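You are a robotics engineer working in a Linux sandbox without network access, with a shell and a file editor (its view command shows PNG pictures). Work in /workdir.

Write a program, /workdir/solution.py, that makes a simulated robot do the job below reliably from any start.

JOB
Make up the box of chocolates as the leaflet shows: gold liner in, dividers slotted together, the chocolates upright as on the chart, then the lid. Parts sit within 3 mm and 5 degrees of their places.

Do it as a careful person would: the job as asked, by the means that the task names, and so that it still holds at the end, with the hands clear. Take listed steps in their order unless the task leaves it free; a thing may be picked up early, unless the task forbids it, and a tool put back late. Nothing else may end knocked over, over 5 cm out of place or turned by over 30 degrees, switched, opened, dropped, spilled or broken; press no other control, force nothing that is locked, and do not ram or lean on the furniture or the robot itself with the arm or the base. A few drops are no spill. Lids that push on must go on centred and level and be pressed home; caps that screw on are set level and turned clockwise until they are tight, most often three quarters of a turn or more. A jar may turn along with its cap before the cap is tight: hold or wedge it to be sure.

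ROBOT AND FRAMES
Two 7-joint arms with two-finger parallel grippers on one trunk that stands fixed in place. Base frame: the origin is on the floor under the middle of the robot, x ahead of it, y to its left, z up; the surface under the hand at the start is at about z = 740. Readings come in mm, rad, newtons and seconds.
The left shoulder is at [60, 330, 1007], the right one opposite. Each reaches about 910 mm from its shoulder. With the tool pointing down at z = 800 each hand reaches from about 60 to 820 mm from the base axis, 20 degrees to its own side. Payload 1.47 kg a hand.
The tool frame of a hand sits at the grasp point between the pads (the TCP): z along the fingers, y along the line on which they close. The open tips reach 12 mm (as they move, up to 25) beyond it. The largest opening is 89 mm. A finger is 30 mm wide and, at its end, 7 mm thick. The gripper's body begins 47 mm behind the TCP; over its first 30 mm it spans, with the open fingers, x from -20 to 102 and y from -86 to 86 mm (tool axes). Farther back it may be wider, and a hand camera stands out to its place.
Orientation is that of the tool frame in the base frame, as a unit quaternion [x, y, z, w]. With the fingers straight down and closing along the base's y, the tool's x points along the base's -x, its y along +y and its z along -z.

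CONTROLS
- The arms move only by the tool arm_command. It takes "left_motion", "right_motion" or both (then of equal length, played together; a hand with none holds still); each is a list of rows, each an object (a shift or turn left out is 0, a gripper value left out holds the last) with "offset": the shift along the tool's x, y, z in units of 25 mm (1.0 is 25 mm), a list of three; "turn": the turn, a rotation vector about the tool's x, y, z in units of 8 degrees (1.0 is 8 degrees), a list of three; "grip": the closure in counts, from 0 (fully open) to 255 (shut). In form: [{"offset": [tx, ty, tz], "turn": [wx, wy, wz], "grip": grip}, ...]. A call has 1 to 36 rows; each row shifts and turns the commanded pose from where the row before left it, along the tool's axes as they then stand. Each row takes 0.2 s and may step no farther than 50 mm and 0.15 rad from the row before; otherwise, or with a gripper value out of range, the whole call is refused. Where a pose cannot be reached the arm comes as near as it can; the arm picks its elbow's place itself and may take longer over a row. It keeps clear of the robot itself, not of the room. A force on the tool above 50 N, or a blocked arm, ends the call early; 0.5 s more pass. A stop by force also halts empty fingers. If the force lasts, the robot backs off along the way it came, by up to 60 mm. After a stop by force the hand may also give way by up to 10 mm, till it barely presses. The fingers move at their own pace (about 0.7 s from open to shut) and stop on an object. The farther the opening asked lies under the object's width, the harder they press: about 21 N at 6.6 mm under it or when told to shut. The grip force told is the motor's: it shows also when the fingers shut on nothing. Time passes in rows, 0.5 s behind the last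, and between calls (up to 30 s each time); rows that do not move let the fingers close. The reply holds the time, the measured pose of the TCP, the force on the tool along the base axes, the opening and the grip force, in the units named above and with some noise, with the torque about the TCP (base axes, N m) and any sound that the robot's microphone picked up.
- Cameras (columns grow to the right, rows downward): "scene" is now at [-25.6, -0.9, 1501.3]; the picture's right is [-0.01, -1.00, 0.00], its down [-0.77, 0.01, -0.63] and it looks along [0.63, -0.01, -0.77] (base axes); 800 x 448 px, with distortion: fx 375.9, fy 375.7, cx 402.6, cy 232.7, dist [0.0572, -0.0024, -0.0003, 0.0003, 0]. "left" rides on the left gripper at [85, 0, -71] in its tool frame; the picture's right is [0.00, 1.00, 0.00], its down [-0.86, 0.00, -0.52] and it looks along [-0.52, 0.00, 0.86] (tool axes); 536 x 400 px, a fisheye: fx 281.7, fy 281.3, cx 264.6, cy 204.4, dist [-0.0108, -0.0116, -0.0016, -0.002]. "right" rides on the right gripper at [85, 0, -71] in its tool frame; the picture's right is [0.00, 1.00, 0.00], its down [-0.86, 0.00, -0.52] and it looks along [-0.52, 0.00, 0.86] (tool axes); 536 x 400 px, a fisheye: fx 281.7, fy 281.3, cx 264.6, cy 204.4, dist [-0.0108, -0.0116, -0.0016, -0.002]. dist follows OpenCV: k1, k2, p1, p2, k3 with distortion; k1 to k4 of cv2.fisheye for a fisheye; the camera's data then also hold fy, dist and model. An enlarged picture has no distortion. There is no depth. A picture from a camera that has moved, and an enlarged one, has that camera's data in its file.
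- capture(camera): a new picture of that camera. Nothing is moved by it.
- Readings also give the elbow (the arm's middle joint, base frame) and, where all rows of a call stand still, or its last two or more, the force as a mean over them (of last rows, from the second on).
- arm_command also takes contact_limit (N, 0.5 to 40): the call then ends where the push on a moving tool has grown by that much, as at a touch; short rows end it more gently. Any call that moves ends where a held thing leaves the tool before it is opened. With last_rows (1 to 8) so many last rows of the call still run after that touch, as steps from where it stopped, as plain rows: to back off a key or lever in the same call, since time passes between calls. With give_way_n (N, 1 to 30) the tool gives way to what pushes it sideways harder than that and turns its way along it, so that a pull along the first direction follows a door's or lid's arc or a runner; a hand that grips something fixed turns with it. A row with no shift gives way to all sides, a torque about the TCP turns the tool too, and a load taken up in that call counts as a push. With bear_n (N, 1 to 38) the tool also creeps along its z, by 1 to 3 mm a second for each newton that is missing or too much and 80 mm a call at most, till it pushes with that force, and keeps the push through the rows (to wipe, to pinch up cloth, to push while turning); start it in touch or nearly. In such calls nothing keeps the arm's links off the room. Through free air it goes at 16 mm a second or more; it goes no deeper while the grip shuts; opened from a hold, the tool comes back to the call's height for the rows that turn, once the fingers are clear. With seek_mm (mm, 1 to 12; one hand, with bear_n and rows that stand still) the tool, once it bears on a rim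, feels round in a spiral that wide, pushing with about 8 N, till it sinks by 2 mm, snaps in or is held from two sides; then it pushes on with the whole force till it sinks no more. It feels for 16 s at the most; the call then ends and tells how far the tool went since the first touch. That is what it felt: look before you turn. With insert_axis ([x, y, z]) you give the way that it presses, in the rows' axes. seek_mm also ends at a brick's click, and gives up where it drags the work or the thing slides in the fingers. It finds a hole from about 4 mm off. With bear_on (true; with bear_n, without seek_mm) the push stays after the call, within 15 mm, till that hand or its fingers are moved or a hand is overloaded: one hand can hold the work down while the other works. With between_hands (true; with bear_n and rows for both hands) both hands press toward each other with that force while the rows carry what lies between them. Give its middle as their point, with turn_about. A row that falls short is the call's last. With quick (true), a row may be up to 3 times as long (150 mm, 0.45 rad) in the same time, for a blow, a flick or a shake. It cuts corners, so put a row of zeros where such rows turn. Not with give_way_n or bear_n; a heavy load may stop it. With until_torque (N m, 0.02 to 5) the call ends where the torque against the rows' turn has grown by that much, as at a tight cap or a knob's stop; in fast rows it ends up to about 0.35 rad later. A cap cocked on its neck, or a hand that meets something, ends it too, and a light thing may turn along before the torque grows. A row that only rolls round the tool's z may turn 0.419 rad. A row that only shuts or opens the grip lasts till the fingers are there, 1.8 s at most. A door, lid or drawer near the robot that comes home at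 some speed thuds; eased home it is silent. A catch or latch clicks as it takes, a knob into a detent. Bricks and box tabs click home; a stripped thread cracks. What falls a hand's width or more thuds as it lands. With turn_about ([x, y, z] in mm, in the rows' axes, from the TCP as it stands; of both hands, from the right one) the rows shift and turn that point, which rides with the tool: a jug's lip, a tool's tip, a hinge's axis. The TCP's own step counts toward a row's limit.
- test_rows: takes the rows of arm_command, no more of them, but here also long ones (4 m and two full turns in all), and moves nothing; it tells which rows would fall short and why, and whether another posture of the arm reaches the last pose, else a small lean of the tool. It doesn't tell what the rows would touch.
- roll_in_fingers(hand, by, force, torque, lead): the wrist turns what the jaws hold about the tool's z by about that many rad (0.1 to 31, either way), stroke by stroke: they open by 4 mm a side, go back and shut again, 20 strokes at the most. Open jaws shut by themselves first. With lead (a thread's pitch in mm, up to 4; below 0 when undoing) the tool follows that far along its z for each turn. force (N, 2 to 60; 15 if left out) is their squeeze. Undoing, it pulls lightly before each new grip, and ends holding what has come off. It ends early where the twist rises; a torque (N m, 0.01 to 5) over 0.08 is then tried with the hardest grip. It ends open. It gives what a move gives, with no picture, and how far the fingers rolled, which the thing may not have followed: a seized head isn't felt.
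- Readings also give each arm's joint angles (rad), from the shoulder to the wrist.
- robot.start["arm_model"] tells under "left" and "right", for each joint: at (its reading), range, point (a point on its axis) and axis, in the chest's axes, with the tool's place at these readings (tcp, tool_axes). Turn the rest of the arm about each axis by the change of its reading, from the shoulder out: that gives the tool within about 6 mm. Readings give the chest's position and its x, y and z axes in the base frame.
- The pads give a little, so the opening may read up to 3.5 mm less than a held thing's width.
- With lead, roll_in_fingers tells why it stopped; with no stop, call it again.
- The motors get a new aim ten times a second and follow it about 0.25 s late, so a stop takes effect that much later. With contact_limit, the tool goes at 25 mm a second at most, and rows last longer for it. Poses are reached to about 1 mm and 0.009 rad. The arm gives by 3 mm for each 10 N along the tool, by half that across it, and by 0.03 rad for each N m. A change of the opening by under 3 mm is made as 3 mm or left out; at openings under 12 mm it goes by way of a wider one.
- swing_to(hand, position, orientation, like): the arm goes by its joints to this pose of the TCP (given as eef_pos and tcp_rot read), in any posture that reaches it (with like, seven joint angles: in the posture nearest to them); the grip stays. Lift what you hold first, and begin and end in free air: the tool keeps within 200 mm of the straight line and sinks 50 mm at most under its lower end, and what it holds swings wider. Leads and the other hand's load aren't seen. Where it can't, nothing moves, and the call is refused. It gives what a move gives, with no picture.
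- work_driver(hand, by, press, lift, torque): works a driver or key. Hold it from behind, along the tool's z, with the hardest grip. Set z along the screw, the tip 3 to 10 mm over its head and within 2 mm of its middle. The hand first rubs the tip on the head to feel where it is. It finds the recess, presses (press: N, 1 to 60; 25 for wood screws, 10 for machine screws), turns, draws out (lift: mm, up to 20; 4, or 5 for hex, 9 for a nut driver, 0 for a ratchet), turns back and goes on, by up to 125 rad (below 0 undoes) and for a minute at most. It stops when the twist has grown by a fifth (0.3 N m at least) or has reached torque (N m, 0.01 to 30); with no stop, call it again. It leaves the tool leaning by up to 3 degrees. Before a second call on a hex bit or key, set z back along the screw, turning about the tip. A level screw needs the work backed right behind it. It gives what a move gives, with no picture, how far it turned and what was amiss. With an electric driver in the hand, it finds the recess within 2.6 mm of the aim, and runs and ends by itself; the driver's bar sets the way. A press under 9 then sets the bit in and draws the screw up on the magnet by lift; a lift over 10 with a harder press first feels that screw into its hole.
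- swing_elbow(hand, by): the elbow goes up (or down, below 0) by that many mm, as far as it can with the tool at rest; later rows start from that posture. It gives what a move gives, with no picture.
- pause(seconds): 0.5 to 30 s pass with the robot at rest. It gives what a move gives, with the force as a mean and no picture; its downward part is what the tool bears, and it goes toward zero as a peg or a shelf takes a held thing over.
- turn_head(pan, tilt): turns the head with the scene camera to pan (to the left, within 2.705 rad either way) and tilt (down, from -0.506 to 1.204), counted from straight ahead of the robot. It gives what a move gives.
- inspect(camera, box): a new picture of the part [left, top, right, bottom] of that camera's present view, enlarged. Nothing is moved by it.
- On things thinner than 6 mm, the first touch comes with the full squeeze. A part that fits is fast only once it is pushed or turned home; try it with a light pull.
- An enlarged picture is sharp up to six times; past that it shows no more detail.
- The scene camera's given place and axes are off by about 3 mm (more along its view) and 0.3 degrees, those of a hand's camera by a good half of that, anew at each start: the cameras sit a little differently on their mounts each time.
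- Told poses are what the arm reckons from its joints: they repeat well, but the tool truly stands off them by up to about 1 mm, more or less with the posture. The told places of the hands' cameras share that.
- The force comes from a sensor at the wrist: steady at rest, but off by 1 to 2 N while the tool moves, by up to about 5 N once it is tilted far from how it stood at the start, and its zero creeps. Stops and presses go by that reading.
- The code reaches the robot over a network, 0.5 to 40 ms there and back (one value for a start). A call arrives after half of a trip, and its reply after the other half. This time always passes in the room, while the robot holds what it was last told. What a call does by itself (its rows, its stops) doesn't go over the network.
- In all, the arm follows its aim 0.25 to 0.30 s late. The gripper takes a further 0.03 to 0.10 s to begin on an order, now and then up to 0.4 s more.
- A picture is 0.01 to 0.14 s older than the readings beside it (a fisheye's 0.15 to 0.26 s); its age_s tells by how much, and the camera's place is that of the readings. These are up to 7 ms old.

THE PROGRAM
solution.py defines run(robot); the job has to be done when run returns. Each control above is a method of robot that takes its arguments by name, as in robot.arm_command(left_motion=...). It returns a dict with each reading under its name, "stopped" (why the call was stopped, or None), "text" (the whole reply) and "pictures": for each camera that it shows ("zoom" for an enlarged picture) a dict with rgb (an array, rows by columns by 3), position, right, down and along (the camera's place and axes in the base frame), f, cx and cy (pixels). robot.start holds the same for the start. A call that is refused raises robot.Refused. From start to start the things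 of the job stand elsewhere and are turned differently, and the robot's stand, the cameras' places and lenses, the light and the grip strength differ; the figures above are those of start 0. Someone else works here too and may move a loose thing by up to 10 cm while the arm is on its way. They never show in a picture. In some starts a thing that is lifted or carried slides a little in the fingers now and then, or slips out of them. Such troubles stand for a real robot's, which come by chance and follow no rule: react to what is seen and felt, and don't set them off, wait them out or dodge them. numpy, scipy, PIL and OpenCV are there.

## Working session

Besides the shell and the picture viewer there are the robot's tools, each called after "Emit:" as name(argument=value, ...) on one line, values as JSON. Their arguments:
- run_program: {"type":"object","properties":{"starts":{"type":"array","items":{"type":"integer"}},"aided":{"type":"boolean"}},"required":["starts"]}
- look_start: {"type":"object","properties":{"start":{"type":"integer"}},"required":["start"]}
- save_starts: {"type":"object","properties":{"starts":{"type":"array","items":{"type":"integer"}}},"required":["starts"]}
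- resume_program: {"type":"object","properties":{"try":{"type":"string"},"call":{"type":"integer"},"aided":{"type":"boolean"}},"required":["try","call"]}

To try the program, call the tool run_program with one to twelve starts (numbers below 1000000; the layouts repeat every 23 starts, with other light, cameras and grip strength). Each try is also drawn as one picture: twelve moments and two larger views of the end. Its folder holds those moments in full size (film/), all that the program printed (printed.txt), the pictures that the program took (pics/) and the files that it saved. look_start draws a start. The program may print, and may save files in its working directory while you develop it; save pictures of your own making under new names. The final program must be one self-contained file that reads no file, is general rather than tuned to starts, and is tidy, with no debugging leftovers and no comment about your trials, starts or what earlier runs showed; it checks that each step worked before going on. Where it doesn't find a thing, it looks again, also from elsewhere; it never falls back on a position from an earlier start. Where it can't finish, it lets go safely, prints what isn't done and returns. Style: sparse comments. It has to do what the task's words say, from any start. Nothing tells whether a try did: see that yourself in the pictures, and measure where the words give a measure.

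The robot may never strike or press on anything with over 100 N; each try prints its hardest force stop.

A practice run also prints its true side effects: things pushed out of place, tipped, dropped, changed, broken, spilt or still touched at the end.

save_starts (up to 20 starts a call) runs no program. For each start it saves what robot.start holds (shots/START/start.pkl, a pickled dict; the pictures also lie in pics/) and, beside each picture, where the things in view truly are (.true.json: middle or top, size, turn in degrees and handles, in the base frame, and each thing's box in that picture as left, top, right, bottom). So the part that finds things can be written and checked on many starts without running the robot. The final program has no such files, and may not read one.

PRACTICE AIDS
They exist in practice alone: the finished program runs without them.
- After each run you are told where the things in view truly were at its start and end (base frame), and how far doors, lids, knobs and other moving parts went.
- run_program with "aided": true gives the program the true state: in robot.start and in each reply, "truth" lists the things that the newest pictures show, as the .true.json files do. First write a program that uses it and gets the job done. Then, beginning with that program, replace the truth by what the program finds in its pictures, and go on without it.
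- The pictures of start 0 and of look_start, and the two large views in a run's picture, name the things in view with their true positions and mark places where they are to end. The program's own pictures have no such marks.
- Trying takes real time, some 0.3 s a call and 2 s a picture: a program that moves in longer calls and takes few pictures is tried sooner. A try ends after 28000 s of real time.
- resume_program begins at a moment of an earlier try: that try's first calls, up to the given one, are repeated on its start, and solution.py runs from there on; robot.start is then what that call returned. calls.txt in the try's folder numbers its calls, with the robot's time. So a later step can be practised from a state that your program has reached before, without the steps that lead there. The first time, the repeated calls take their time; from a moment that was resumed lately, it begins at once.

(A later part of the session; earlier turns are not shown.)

View /workdir/runs/041_start142/film.png

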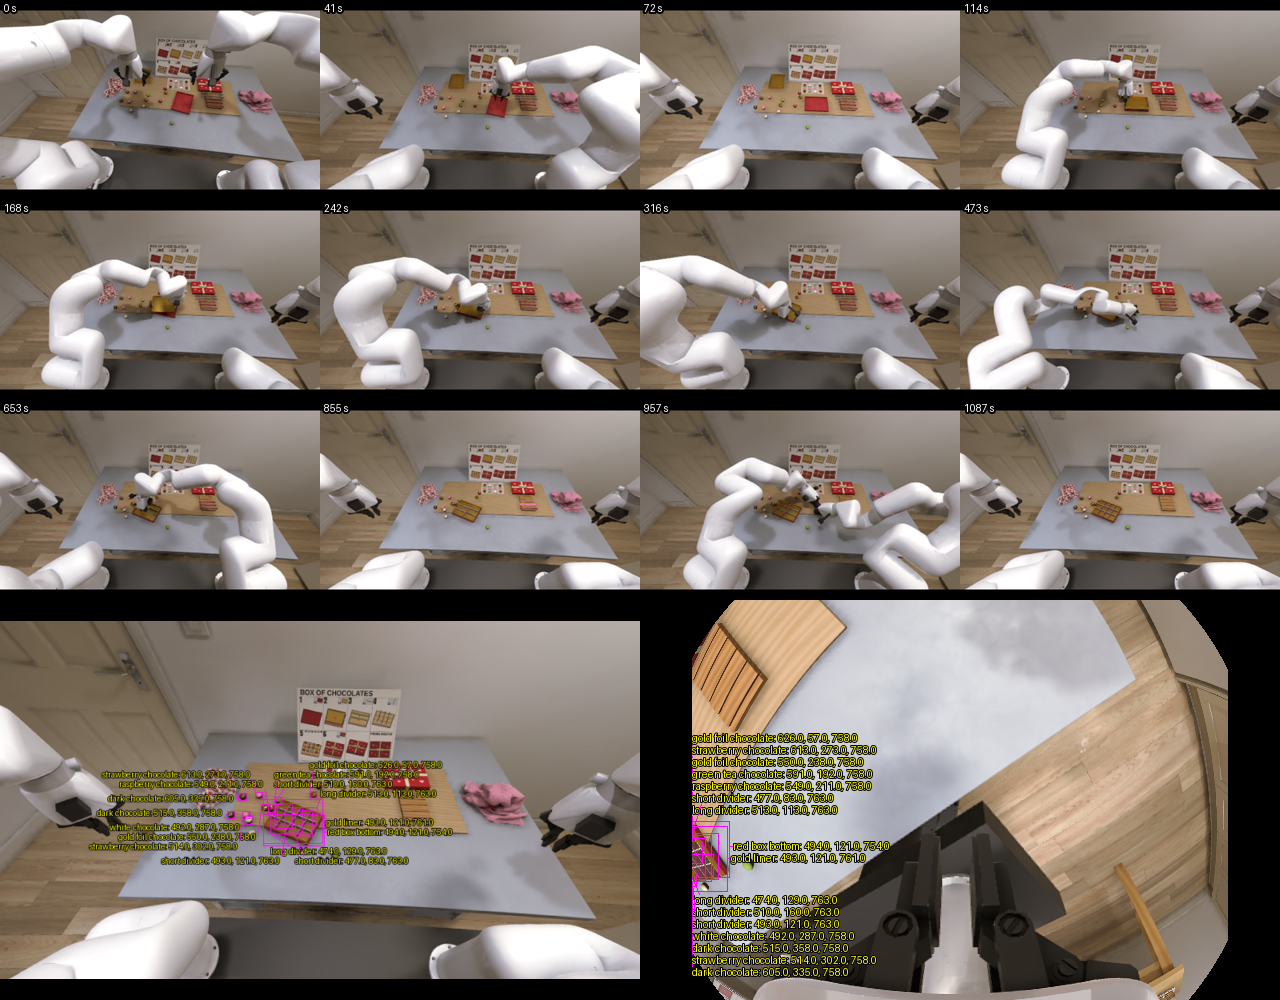

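```bash
cd /workdir && wc -l src/*.py && cat mk.sh && cat dev/hook.py
```

```text
   173 src/a_geom.py
   193 src/b_fit.py
   115 src/b_parts.py
   171 src/b_sweet.py
   188 src/b_table.py
   182 src/c_arm.py
    96 src/d_grasp.py
   368 src/e_place.py
   494 src/f_job.py
  1980 total
#!/bin/bash
cd /workdir; cat src/*.py dev/hook.py "$@" > solution.py; python3 -c "import ast;ast.parse(open('solution.py').read())"


# ======== dev hooks
import sys, pickle, time, json, glob, os, traceback
np.set_printoptions(precision=2, suppress=True, linewidth=220)
NOW = {'t': 0, 'n': 0, 'fits': []}
_read = Arm.read
def _r(self, reply):
    _read(self, reply); self.reply = reply; NOW['t'] = reply['time_s']
    if reply.get('stopped'): log('   stop', self.side, reply['stopped'][:110], self.tool[:3, 3], 'F', self.force, 'w', self.opening)
Arm.read = _r
def log(*a):
    print('%5.0f' % NOW['t'], *[show(x) if isinstance(x, np.ndarray) and x.shape == (4, 4) else round(float(x), 2) if isinstance(x, (float, np.floating)) else x for x in a])
def keep(name, obj):
    pickle.dump(obj, open(name + '.pkl', 'wb'))
def vdump(v):
    return dict(rgb=v.rgb.astype(np.uint8), f=v.f, centre=v.centre, T=v.T, screens=[(s.blocks, p) for s, p in v.screens])
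def show(T):
    return '%s %s' % (np.round(T[:3, 3], 2), np.round(np.degrees(rotvec(T)), 2))
def sname(shape):
    return next((k for k, v in globals().items() if v is shape), None)
def truth():
    layout = int(os.getcwd().split('start')[-1].split('_')[0].split('/')[0]) % 23
    seen = {}
    for f in glob.glob(f'/workdir/shots/{layout}/pics/*.true.json'):
        for t in json.load(open(f))['things']: seen[(t['name'], tuple(t['centre']))] = t
    return [seen[k] for k in sorted(seen)]
_fit, _fitc = sure_fit, fit_chocolate
def dump(**k):
    NOW['n'] += 1
    os.makedirs('fits', exist_ok=True)
    for v in k['views']:
        v['rgb'] = cv2.imencode('.jpg', v['rgb'], [cv2.IMWRITE_JPEG_QUALITY, 97, cv2.IMWRITE_JPEG_SAMPLING_FACTOR, cv2.IMWRITE_JPEG_SAMPLING_FACTOR_444])[1]
    keep('fits/%d' % NOW['n'], k)
    return '#%d' % NOW['n']
def sure_fit(views, shape, T, spread, others=(), pivot=None):
    r = _fit(views, shape, T, spread, others, pivot)
    who = sys._getframe(1).f_code.co_name
    if sname(shape) and who not in ('find', 'find_board'):
        n = dump(views=[vdump(v) for v in views], shape=sname(shape), T=T, spread=spread, pivot=pivot, others=[(sname(s) or s.blocks, p, m) for s, p, m in others], result=r)
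        log('   fit', n, who, sname(shape), inv(T) @ r[0] if pivot is None else inv(pivot) @ r[0] @ inv(T) @ pivot, 'q', r[1])
    return r
def fit_chocolate(views, centre, spread, axis=None, lean=0.2, count=700):
    r = _fitc(views, centre, spread, axis, lean, count)
    who = sys._getframe(1).f_code.co_name
    if who not in ('find_chocolates', 'scan', '<listcomp>') and not (who == 'take_stock' and NOW.get('stock') is views):
        NOW['stock'] = views
        n = dump(views=[vdump(v) for v in views], shape='SWEET', T=np.array(centre), spread=spread, axis=axis, lean=lean, result=(r.pose, r.quality))
        log('   fit', n, who, r.kind, r.place, r.place - centre, 'tilt %.0f' % np.degrees(r.tilt), 'q', r.quality)
    return r
def _note(self, *a):
    log(' ', *a)
    if a[0] == 'TROUBLE':
        NOW['troubles'] = NOW.get('troubles', 0) + 1
        if NOW['troubles'] > NOW.get('limit', 11): raise RuntimeError('too many troubles')
Job.note = _note
def wrap(cls, name, after=None):
    f = getattr(cls, name)
    def g(self, *a, **k):
        if after is None: log(name, *[x.name for x in a if isinstance(x, Thing)], *[x.place for x in a if isinstance(x, Thing) and x.pose is not None])
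        r = f(self, *a, **k)
        if after: after(self, r, *a)
        return r
    setattr(cls, name, g)
_strip = fit_strip
def fit_strip(views, shape, line, others, taken):
    t0 = time.time(); r = _strip(views, shape, line, others, taken)
    log('   fit', dump(views=[vdump(v) for v in views], shape=sname(shape), line=line, taken=taken, truth=NOW.get('truth'), others=[(sname(s) or s.blocks, p, m) for s, p, m in others], result=r), 'strip', '%.0f s' % (time.time() - t0))
    return r
for _n in ('hand_over', 'lay_down', 'lift_out', 'take_stock', 'search', 'look_elsewhere', 'station_box', 'fit_liner', 'fit_divider', 'pack_chocolate', 'set_aside', 'fit_lid'): wrap(Job, _n)
wrap(Job, 'look_round', lambda s, r, *a: log('look_round', len(s.sweets), 'box', s.box.pose, 'board', s.board))
wrap(Job, 'pick', lambda s, g, *a: log('  picked', g.arm.side, 'w', g.arm.opening, 'N', g.arm.squeeze, 'split', g.arm.split(g.tool)[3:], 'stretch %.0f' % g.arm.stretch(g.tool), 'turn', g.turn))
def _kept(s, r, *a):
    NOW['sv'] = NOW.get('sv', 0) + 1
    keep('survey%d' % NOW['sv'], dict(views=[vdump(v) for v in s.survey.views], board=s.board, before=s.before and ([vdump(v) for v in s.before[0].views], sname(s.before[1].shape), s.before[1].pose), things=[(t.name, t.pose, t in s.packed) for t in s.things]))
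wrap(Job, 'look_round', _kept)
_trim = Arm.trim
def trim(self, goal, *a, **k):
    t = NOW['t']; r = _trim(self, goal, *a, **k)
    if NOW['t'] - t > 5 or not r: log('   trim', r, '%.0fs' % (NOW['t'] - t), goal[:3, 3] - self.tool[:3, 3], 1000 * rotvec(goal @ inv(self.tool)))
    return r
Arm.trim = trim
_raise = Arm.raise_elbow
def raise_elbow(self, sway):
    e, t, T = self.elbow, NOW['t'], self.tool; _raise(self, sway)
    if NOW['t'] > t: log('   elbow', self.side, e, self.elbow, '%.1fs' % (NOW['t'] - t), gap(T, self.tool)[0], self.reply[self.side + '_joint angles'])
Arm.raise_elbow = raise_elbow
_scan = Job.scan
def scan(self, views, middle, reach):
    t0 = time.time(); r = _scan(self, views, middle, reach)
    n = dump(views=[vdump(v) for v in views], shape='SCAN', middle=middle, reach=reach, truth=NOW.get('truth'))
    log('   scan', n, '%.0f s' % (time.time() - t0), [(s.kind, s.place.round().tolist(), round(np.degrees(s.tilt)), round(float(s.quality), 1)) for s in r if self.cell_of(s, 3) is None])
    return r
Job.scan = scan
_look = Arm.look
def look(self, points):
    before = self.tool; r = _look(self, points)
    if NOW.get('v'): log('      look', inv(before) @ r[0].tool, inv(before) @ r[-1].tool, len(r))
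    return r
Arm.look = look
_run = run
def run(robot):
    sys.stdout = open('log.txt', 'w', buffering=1)
    inspect = robot.inspect
    def looked(**k):
        r = inspect(**k); NOW['truth'] = r.get('truth'); return r
    robot.inspect = looked
    t0 = time.time()
    try:
        _run(robot)
    except Exception:
        traceback.print_exc(file=sys.stdout)
    log('end, real %.0f s' % (time.time() - t0))
```

```bash
cd /workdir && cat src/e_place.py
```

```text
# ---------------------------------------------------------------- finding, fetching and carrying things

def lifted(T, level):
    return shifted(T, max(level - T[2, 3], 0) * Z)


def alike(T, other):
    """Of a pose and the same half turned, the one that is turned more like the other."""
    return min((T, T @ HALF_TURN), key=lambda T: gap(T, other)[1])


def room(heights, points):
    return (points[:, 2] - heights[cells(points)]).min()


class Workplace:
    """Keeps track of what lies where, and moves the arms among it."""

    def __init__(self, robot):
        self.robot = robot
        self.arms = [Arm(robot, side) for side in HANDS]
        self.box, self.liner = Thing(BOX, None, 'box'), Thing(LINER, None, 'liner')
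        self.lid, self.rack = Thing(LID, None, 'lid'), Thing(RACK, None, 'rack')
        self.dividers = [Thing(shape, None, name + ' divider') for shape, name in 2 * [(LONG, 'long')] + 3 * [(SHORT, 'short')]]
        self.sweets, self.packed, self.racked, self.filled = [], [], list(self.dividers), {}
        self.head, self.head_fix, self.before = None, np.eye(4), None
        self.mishaps, self.lost_at = 0, np.array([550, 0, TABLE])
        self.survey, self.board, self.fixed = None, None, np.full(MAP.shape[:2], TABLE + 100)

    @property
    def things(self):
        parts = [self.box, self.liner, self.lid, self.rack, *self.dividers, *self.sweets, *self.filled.values()]
        return [thing for thing in parts if thing.pose is not None]

    @property
    def base(self):
        """The part that the next one goes into."""
        return self.liner if self.liner in self.packed else self.box

    def move_base(self, T):
        change = T @ inv(self.base.pose)
        for thing in [self.box, *self.packed, *self.filled.values()]:
            thing.pose = change @ thing.pose

    def heights(self, margin, without=()):
        tops = [thing.top() for thing in self.things if not self.holder(thing) and thing not in without]
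        return ndimage.maximum_filter(np.maximum.reduce([self.fixed] + tops), 2 * round(margin / CELL) + 1)

    def travel(self, arm, goal, clear=12.0):
        """Up as far as is needed, across and down; the other arm makes way."""
        for other in self.arms:
            if other is not arm and gap(goal, arm.home)[0] > 1:
                self.park(other)
        if not arm.load:
            arm.raise_elbow(140)
        heights, points = self.heights(12), arm.bulk()
        level = min(arm.tool[2, 3], goal[2, 3])
        while True:
            start, end = lifted(arm.tool, level), lifted(goal, level)
            lack = clear - min(room(heights, apply(T, points)) for T in [start] + arm.path(start, end, arm.wrist, 12))
            if lack <= 0 or level > 1080:
                return arm.go(start, end, goal)
            level += lack + 1

    def park(self, arm):
        arm.unwind()
        if gap(arm.tool, arm.home)[0] > 10:
            self.travel(arm, arm.home, 30.0)
            arm.raise_elbow(100)

    def behold(self, arm, points, far, yaw=None, aside=0.0):
        """Pictures of these points from about that far beyond the TCP, and that far to its side."""
        arm.unwind()
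        middle, heights = (points.min(0) + points.max(0)) / 2, self.heights(12)
        yaw = arm.outward(middle) if yaw is None else yaw
        ways = [(pitch, turn) for pitch in np.arange(0, 1.1, 0.15) for turn in np.arange(-np.pi, np.pi, np.pi / 8)]
        for pitch, turn in sorted(ways, key=lambda way: 4 * way[0] + abs(way[1])):
            for side in (1, -1):
                T = tool_down(middle, yaw + turn) @ pose(turn=pitch * Y) @ pose([0.32 * far - 62 - abs(aside) / 3, side * aside, -far])
                if arm.reaches(T) and room(heights, apply(T, arm.bulk())) > 12:
                    self.travel(arm, T)
                    return arm.look(points)
        raise Trouble('there is no place to look from')

    def nearest(self, point):
        return min(self.arms, key=lambda arm: np.linalg.norm(arm.shoulder - point) + 100 * (arm.load is not None))

    def look_twice(self, points, far, yaw=None, aside=50):
        arm = self.nearest(points.mean(0))
        return [view for side in (1, -1) for view in self.behold(arm, points, far, yaw, side * aside)]

    def head_look(self, points):
        uv = lens(self.head, apply(inv(self.head_fix @ camera_pose(self.head)), points))
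        last = np.array(self.head['rgb'].shape[1::-1]) - 1
        box = np.concatenate([np.clip(uv.min(0), 0, last - 10), np.clip(uv.max(0), 10, last)])
        picture = self.robot.inspect(camera='scene', box=box.astype(int).tolist())['pictures']['zoom']
        return View(picture, self.head_fix @ camera_pose(picture))

    def overview(self):
        for arm in self.arms:
            self.park(arm)
        return [self.head_look(corners((x0, y0, TABLE), (x1, y1, TABLE + 30)))
                for x0, x1 in ((270, 640), (600, 1040)) for y0, y1 in ((170, 590), (-190, 230), (-550, -130))]

    def begin(self):
        """Brings the three cameras into agreement, by the fingers and by two corners of the board."""
        for arm in self.arms:
            arm.calibrate()
        self.robot.turn_head(pan=0.03 + 0.08 * np.sin(2 * self.mishaps), tilt=0.9)
        self.head = self.robot.capture(camera='scene')['pictures']['scene']
        views = self.overview()
        rough = Survey(views).find_board()
        board = pose([*rough[:2, 3], TABLE], yaw_of(rough) * Z)
        close = [view for arm in self.arms for view in self.behold(
            arm, apply(board, corners((-200, 300 * arm.sign, 0), (-40, 460 * arm.sign, 8))), 170)]
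        exact, quality = fit(close, BOARD, board, [5, 5, 0.3, 0.001, 0.001, 0.008])
        self.board = exact if quality > 0.5 else board
        self.head_fix = self.board @ inv(rough)
        for view in views:
            view.move(self.head_fix)
        self.look_round(views)

    def look_round(self, views=None):
        """Finds all the parts anew."""
        survey = self.survey = Survey(views or self.overview())
        survey.furnish(self.board)
        for thing in (self.lid, self.liner):
            if thing not in self.packed and not self.holder(thing):
                thing.pose = survey.find(thing.shape, over=[self.base] * (self.base.pose is not None))
        if self.lid not in self.packed and not self.holder(self.box):
            T = survey.find(self.base.shape, beside=[self.lid] * (self.lid.pose is not None))
            if T is not None and self.base.pose is None:
                self.box.pose = T
            elif T is not None:
                T = alike(T, self.base.pose) @ pose((self.base.pose - self.box.pose)[2, 3] * Z)
                if abs(apply(T, self.base.shape.corners) - self.base.outline())[:, :2].max() > 10:
                    self.move_base(T)
        if self.rack.pose is None:
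            self.find_rack()
        self.sweets = [sweet for sweet in self.sweets if self.holder(sweet)]
        self.sweets += survey.find_chocolates(self.things, 12 - len(self.filled) - len(self.sweets))
        self.fixed = survey.clutter(self.things)

    def find_rack(self):
        pink = [divider for divider in self.racked if divider.shape is SHORT]
        T = self.survey.find_rack(len(pink), self.packed)
        if self.rack.pose is None and T is None:
            self.look_elsewhere(self.rack)
        elif self.rack.pose is None:
            self.rack.pose = T
        elif T is not None:
            T = alike(T, self.rack.pose) @ pose(15 * (3 - len(pink)) * Y)
            self.rack.pose = T if max(np.divide(gap(T, self.rack.pose), (10, 0.1))) > 1 else self.rack.pose
        for divider, slot in zip(self.dividers, (3, 2, 1, 0, -1)):
            if divider in self.racked:
                divider.pose = self.rack.pose @ pose(30 * slot * Y)

    def look_elsewhere(self, thing):
        """Looks with the hands, from high over each half of the table, for a part that the head doesn't see."""
        for arm in self.arms:
            for ahead in (-120, 40):
                middle = apply(self.board, [ahead, 220 * arm.sign, 0])
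                survey = Survey(self.behold(arm, corners(middle - 300 * (X + Y), middle + 300 * (X + Y)), 330))
                survey.ground = self.survey.ground
                thing.pose = survey.find_rack() if thing is self.rack else survey.find(thing.shape)
                if thing.pose is not None:
                    return
        raise Trouble(f"the {thing.name} doesn't show")

    def scan(self, views, middle, reach):
        """The chocolates that a hand's pictures show within reach (x, y) of a point."""
        heights, eye, fits = self.heights(6, self.sweets), np.mean([view.place for view in views], 0), []
        for x in np.arange(-reach[0], reach[0] + 1, 15):
            for y in np.arange(-reach[1], reach[1] + 1, 15):
                point = middle + [x, y, 0]
                point[2] = min(heights[cells(point)], TABLE + 36) + HEIGHT / 2
                fits.append(fit_chocolate(views, point, [4, 4, 4], count=80))
        fits = [fit_chocolate(views, sweet.place, [2, 2, 3]) for sweet in distinct(fits, 1.2, eye)]
        return distinct([sweet for sweet in fits if sweet.place[2] > self.survey.ground[cells(sweet.place)] + 6.5], 2.6, eye)

    def holder(self, thing):
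        return next((arm for arm in self.arms if arm.load is thing), None)

    def recover(self):
        """Draws the hands back, with what they still hold, and looks at the table again."""
        for arm in self.arms:
            arm.play([row(), row()], watch=False)
            if arm.load and not arm.holds():
                self.lost_at, arm.load.pose, arm.load = arm.load.middle, None, None
            if not arm.load:
                arm.grip(max(arm.opening + 3, 13))
            arm.unwind()
            arm.go(lifted(arm.tool, min(arm.tool[2, 3] + 50, 850)))
        if self.board is not None:
            self.look_round()

    def covers(self, thing):
        """The things near one that may hide some of it."""
        return [(other.shape, other.pose, 0.3) for other in self.things
                if other is not thing and not self.holder(other) and np.linalg.norm(other.place - thing.place) < 170]

    def ground_under(self, thing):
        return self.survey.ground[cells(apply(thing.pose, skin([(thing.shape.lo - 3, thing.shape.hi + 3)], 5.0)))]

    def is_level(self, thing):
        """Whether a thing rests on even ground."""
        ground = self.ground_under(thing)
        return np.ptp(ground) < 1 and thing.place[2] + thing.shape.lo[2] < ground.max() + 6

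    def locate(self, thing, views, unsure):
        """Fits a loose thing to a hand's pictures, starting within about `unsure` mm of it."""
        level = self.is_level(thing)
        if thing.shape is SWEET:
            found = fit_chocolate(views, thing.place, [unsure, unsure, 0.7 if level else 3.0])
            if found.quality < 2.6:
                found = max([found] + self.scan(views, thing.place, (15, 15)), key=lambda sweet: sweet.quality)
            if found.quality < 2.0:
                raise Trouble('a chocolate is not where it was')
            thing.pose, thing.kind, thing.quality = found.pose, found.kind, found.quality
            lowest = self.ground_under(thing).min() + HEIGHT / 2
            sunk = views[-1].at_height(views[-1].project(thing.place), lowest)
            if thing.tilt < 0.8 and self.is_level(thing):
                thing.pose = fit_chocolate(views, sunk, [1, 1, 0.05], Z, 0.01).pose
            elif thing.place[2] < lowest:
                thing.pose = fit_chocolate(views, sunk, [1, 1, 0.05], thing.pose[:3, 2], 0.1).pose
            return
        if thing in self.dividers:
            spread = [1.5 * unsure, unsure, 0.3, 0.02, 0.003, 0.006 * unsure]
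        else:
            spread = [unsure, unsure] + ([1.0, 0.003, 0.003] if level else [1.5, 0.02, 0.02]) + [0.01 * unsure]
        T, quality = sure_fit(views, thing.shape, thing.pose, spread, self.covers(thing), pose(thing.place, yaw_of(thing.pose) * Z))
        if quality < 0.8 and thing not in self.dividers:
            askew = sure_fit(views, thing.shape, thing.pose, [3, 3, 3, 0.04, 0.04, 0.03], self.covers(thing))
            T, quality = max((T, quality), askew, key=lambda result: result[1])
        if quality < 0.65:
            raise Trouble(f'the {thing.name} is not where it was')
        if thing in self.racked:
            change = turned(pose((T - thing.pose)[:3, 3] * [1, 1, 0]), yaw_of(T @ inv(thing.pose)) * Z, T[:3, 3])
            for other in [self.rack, *self.racked]:
                other.pose = change @ other.pose
        thing.pose = T

    def whim(self, grasp):
        """After repeated mishaps other grasps get their turn."""
        return np.clip(self.mishaps - 1, 0, 3) * np.sin(2.4 * self.mishaps + 2 * yaw_of(grasp.tool) + grasp.tool[:2, 3].sum() / 30)

    def delivers(self, arm, thing):
        """Whether this arm could bring a thing to its place."""
        return True

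    def choose(self, thing):
        """The best grasp that an arm reaches with room to spare."""
        if thing.shape is SWEET:
            grasps = sweet_grasps(thing, self.is_level(thing) and thing.tilt < 0.1)
        else:
            grasps = {BOX: wall_grasps, LINER: wall_grasps, LID: bow_grasps}.get(thing.shape, strip_grasps)(thing)
        options, able = [], [arm for arm in self.arms if self.delivers(arm, thing)]
        for grasp in grasps:
            for arm in able if grasp.turn is None else self.arms:
                stretch = max(arm.stretch(grasp.tool), arm.stretch(shifted(grasp.tool, 45 * Z)))
                if stretch < (632 if grasp.turn is None else 643) and arm.reaches(grasp.tool, 643):
                    cost = grasp.cost + 0.3 * abs(arm.split(grasp.tool)[6]) + stretch / 400
                    cost += max(stretch - 610, 0) / 40 + max(stretch - 630, 0) / 4
                    cost += self.whim(grasp) - 0.4 * (gap(arm.tool, grasp.tool)[0] < 200)
                    options.append((cost, len(options), arm, grasp))
        tight, wide = self.heights(2, [thing]), self.heights(8, [thing])
        best = (np.inf, None, None)
        for cost, _, arm, grasp in sorted(options):
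            if cost > best[0]:
                break
            points = apply(grasp.tool, hand_points(grasp.opening))
            cost += 1.5 * (room(wide, points) < 0.5 - grasp.sink)
            if cost < best[0] and room(tight, points) > 0.5 - grasp.sink:
                best = (cost, arm, grasp)
        if best[1] is None:
            raise Trouble(f'no hand can take the {thing.name}')
        best[2].arm = best[1]
        return best[2]

    def pick(self, thing):
        """Looks at a thing, takes it and lifts it; returns the grasp."""
        if self.holder(thing):
            return self.holder(thing).grasp
        if thing.pose is None:
            self.look_elsewhere(thing)
        arm, yaw = self.nearest(thing.place), None
        with contextlib.suppress(Trouble):
            grasp = self.choose(thing)
            arm, yaw = grasp.arm, yaw_of(grasp.tool)
        far, aside = (75, 60) if thing.shape is SWEET or thing in self.dividers else (120, 0)
        views = self.behold(arm, thing.outline(24), far, yaw, aside)
        self.locate(thing, views, 3.0)
        grasp = self.choose(thing)
        for _ in range(4):
            arm, above = grasp.arm, shifted(grasp.tool, 45 * Z)
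            arm.grip(grasp.opening)
            self.travel(arm, above)
            latest = arm.look(thing.outline(16 if thing.shape is SWEET else 6))
            before = thing.pose
            self.locate(thing, latest, 1.5)
            views = latest + views * bool(np.linalg.norm(thing.place - before[:3, 3]) < 7)
            if thing.shape is SWEET and len(views) > len(latest):
                self.locate(thing, views, 1.0)
            grasp = self.choose(thing)
            distance, turn = gap(shifted(grasp.tool, 45 * Z), above)
            if grasp.arm is arm and distance < 8 and turn < 0.3:
                break
        arm = grasp.arm
        arm.grip(grasp.opening)
        self.travel(arm, shifted(grasp.tool, 25 * Z), 0.0)
        arm.trim(shifted(grasp.tool, 25 * Z), 0.7)
        touched = arm.feel(-Z, arm.tool[2, 3] - grasp.tool[2, 3] + 2 * grasp.sink, 2.5 if grasp.sink else 5.0)
        if arm.tool[2, 3] - grasp.tool[2, 3] > 2.5:
            raise Trouble(f'the fingers met something at the {thing.name}')
        if touched and grasp.sink:
            arm.play([row()] * 4 + [{'grip': 255}, row()], bear_n=4)
        self.close_on(arm, thing, grasp)
        arm.go(shifted(arm.tool, 20 * Z))
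        return grasp

    def close_on(self, arm, thing, grasp):
        self.racked = [divider for divider in self.racked if divider is not thing]
        arm.grip(grasp.asked)
        least = 1.0 if thing in self.dividers else max(0.5 * grasp.width, grasp.asked + 1)
        if not least < arm.opening < 1.1 * grasp.width + 1.5 + grasp.sink:
            raise Trouble(f'the {thing.name} is not in the fingers')
        miss = inv(arm.tool) @ grasp.tool
        arm.hold = pose(miss[:3, 3] * [1, 0, 1], rotvec(miss) * Y) @ inv(grasp.tool) @ thing.pose
        arm.load, arm.grasp, arm.width = thing, grasp, arm.opening

    def let_go(self, arm, opening=13):
        arm.load = None
        arm.grip(max(arm.opening + 7, opening))
        arm.go(shifted(arm.tool, 40 * Z))

    def see_load(self, arm, views):
        """Finds how the load sits in the fingers; it may have slid."""
        thing = arm.load
        for view in views:
            view.screens = view.screens[:1]
        if thing.shape is SWEET:
            found = fit_chocolate(views, thing.place, [0.15, 0.15, 1.5], thing.pose[:3, 2], 0.03)
            T = found.pose if found.quality > 1.5 else thing.pose
        else:
            spread = [1.5, 0.4, 1.0, 0.04, 0.02, 0.008]
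            if thing in self.dividers:
                spread = [3.0, 0.15, 1.0, 0.002, 0.005, 0.002] if arm.opening < 6 else [1.5, 0.2, 0.7, 0.04, 0.02, 0.002]
            T, quality = sure_fit(views, thing.shape, thing.pose, spread, (), arm.tool @ pose(20 * Z))
            if quality < 0.45:
                raise Trouble(f"the {thing.name} doesn't show in the fingers")
        thing.pose, arm.hold = T, inv(arm.tool) @ T

    def see_base(self, views, unsure=1.0):
        base = self.base
        tilt = [min(unsure, 1.0), 0.002, 0.002] if self.is_level(self.box) else [1.0, 0.01, 0.01]
        T, quality = sure_fit(views, base.shape, base.pose, [unsure, unsure, *tilt, 0.01 * unsure], self.covers(base))
        if quality < 0.65:
            raise Trouble('the box is not where it was')
        self.move_base(T)

    def free_spots(self, size, without):
        """Points of the map with even, empty ground that far round them (x, y)."""
        heights, window = self.heights(0, [without]), (np.array(size) // CELL * 2 + 1).astype(int)
        even = ndimage.maximum_filter(heights, window) - ndimage.minimum_filter(self.survey.ground, window) < 0.5
        spots = np.dstack([MAP[..., :2], self.survey.ground])[::3, ::3][even[::3, ::3]]
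        return spots, np.max([np.linalg.norm((spots - arm.shoulder)[:, :2], axis=1) for arm in self.arms], 0)
```

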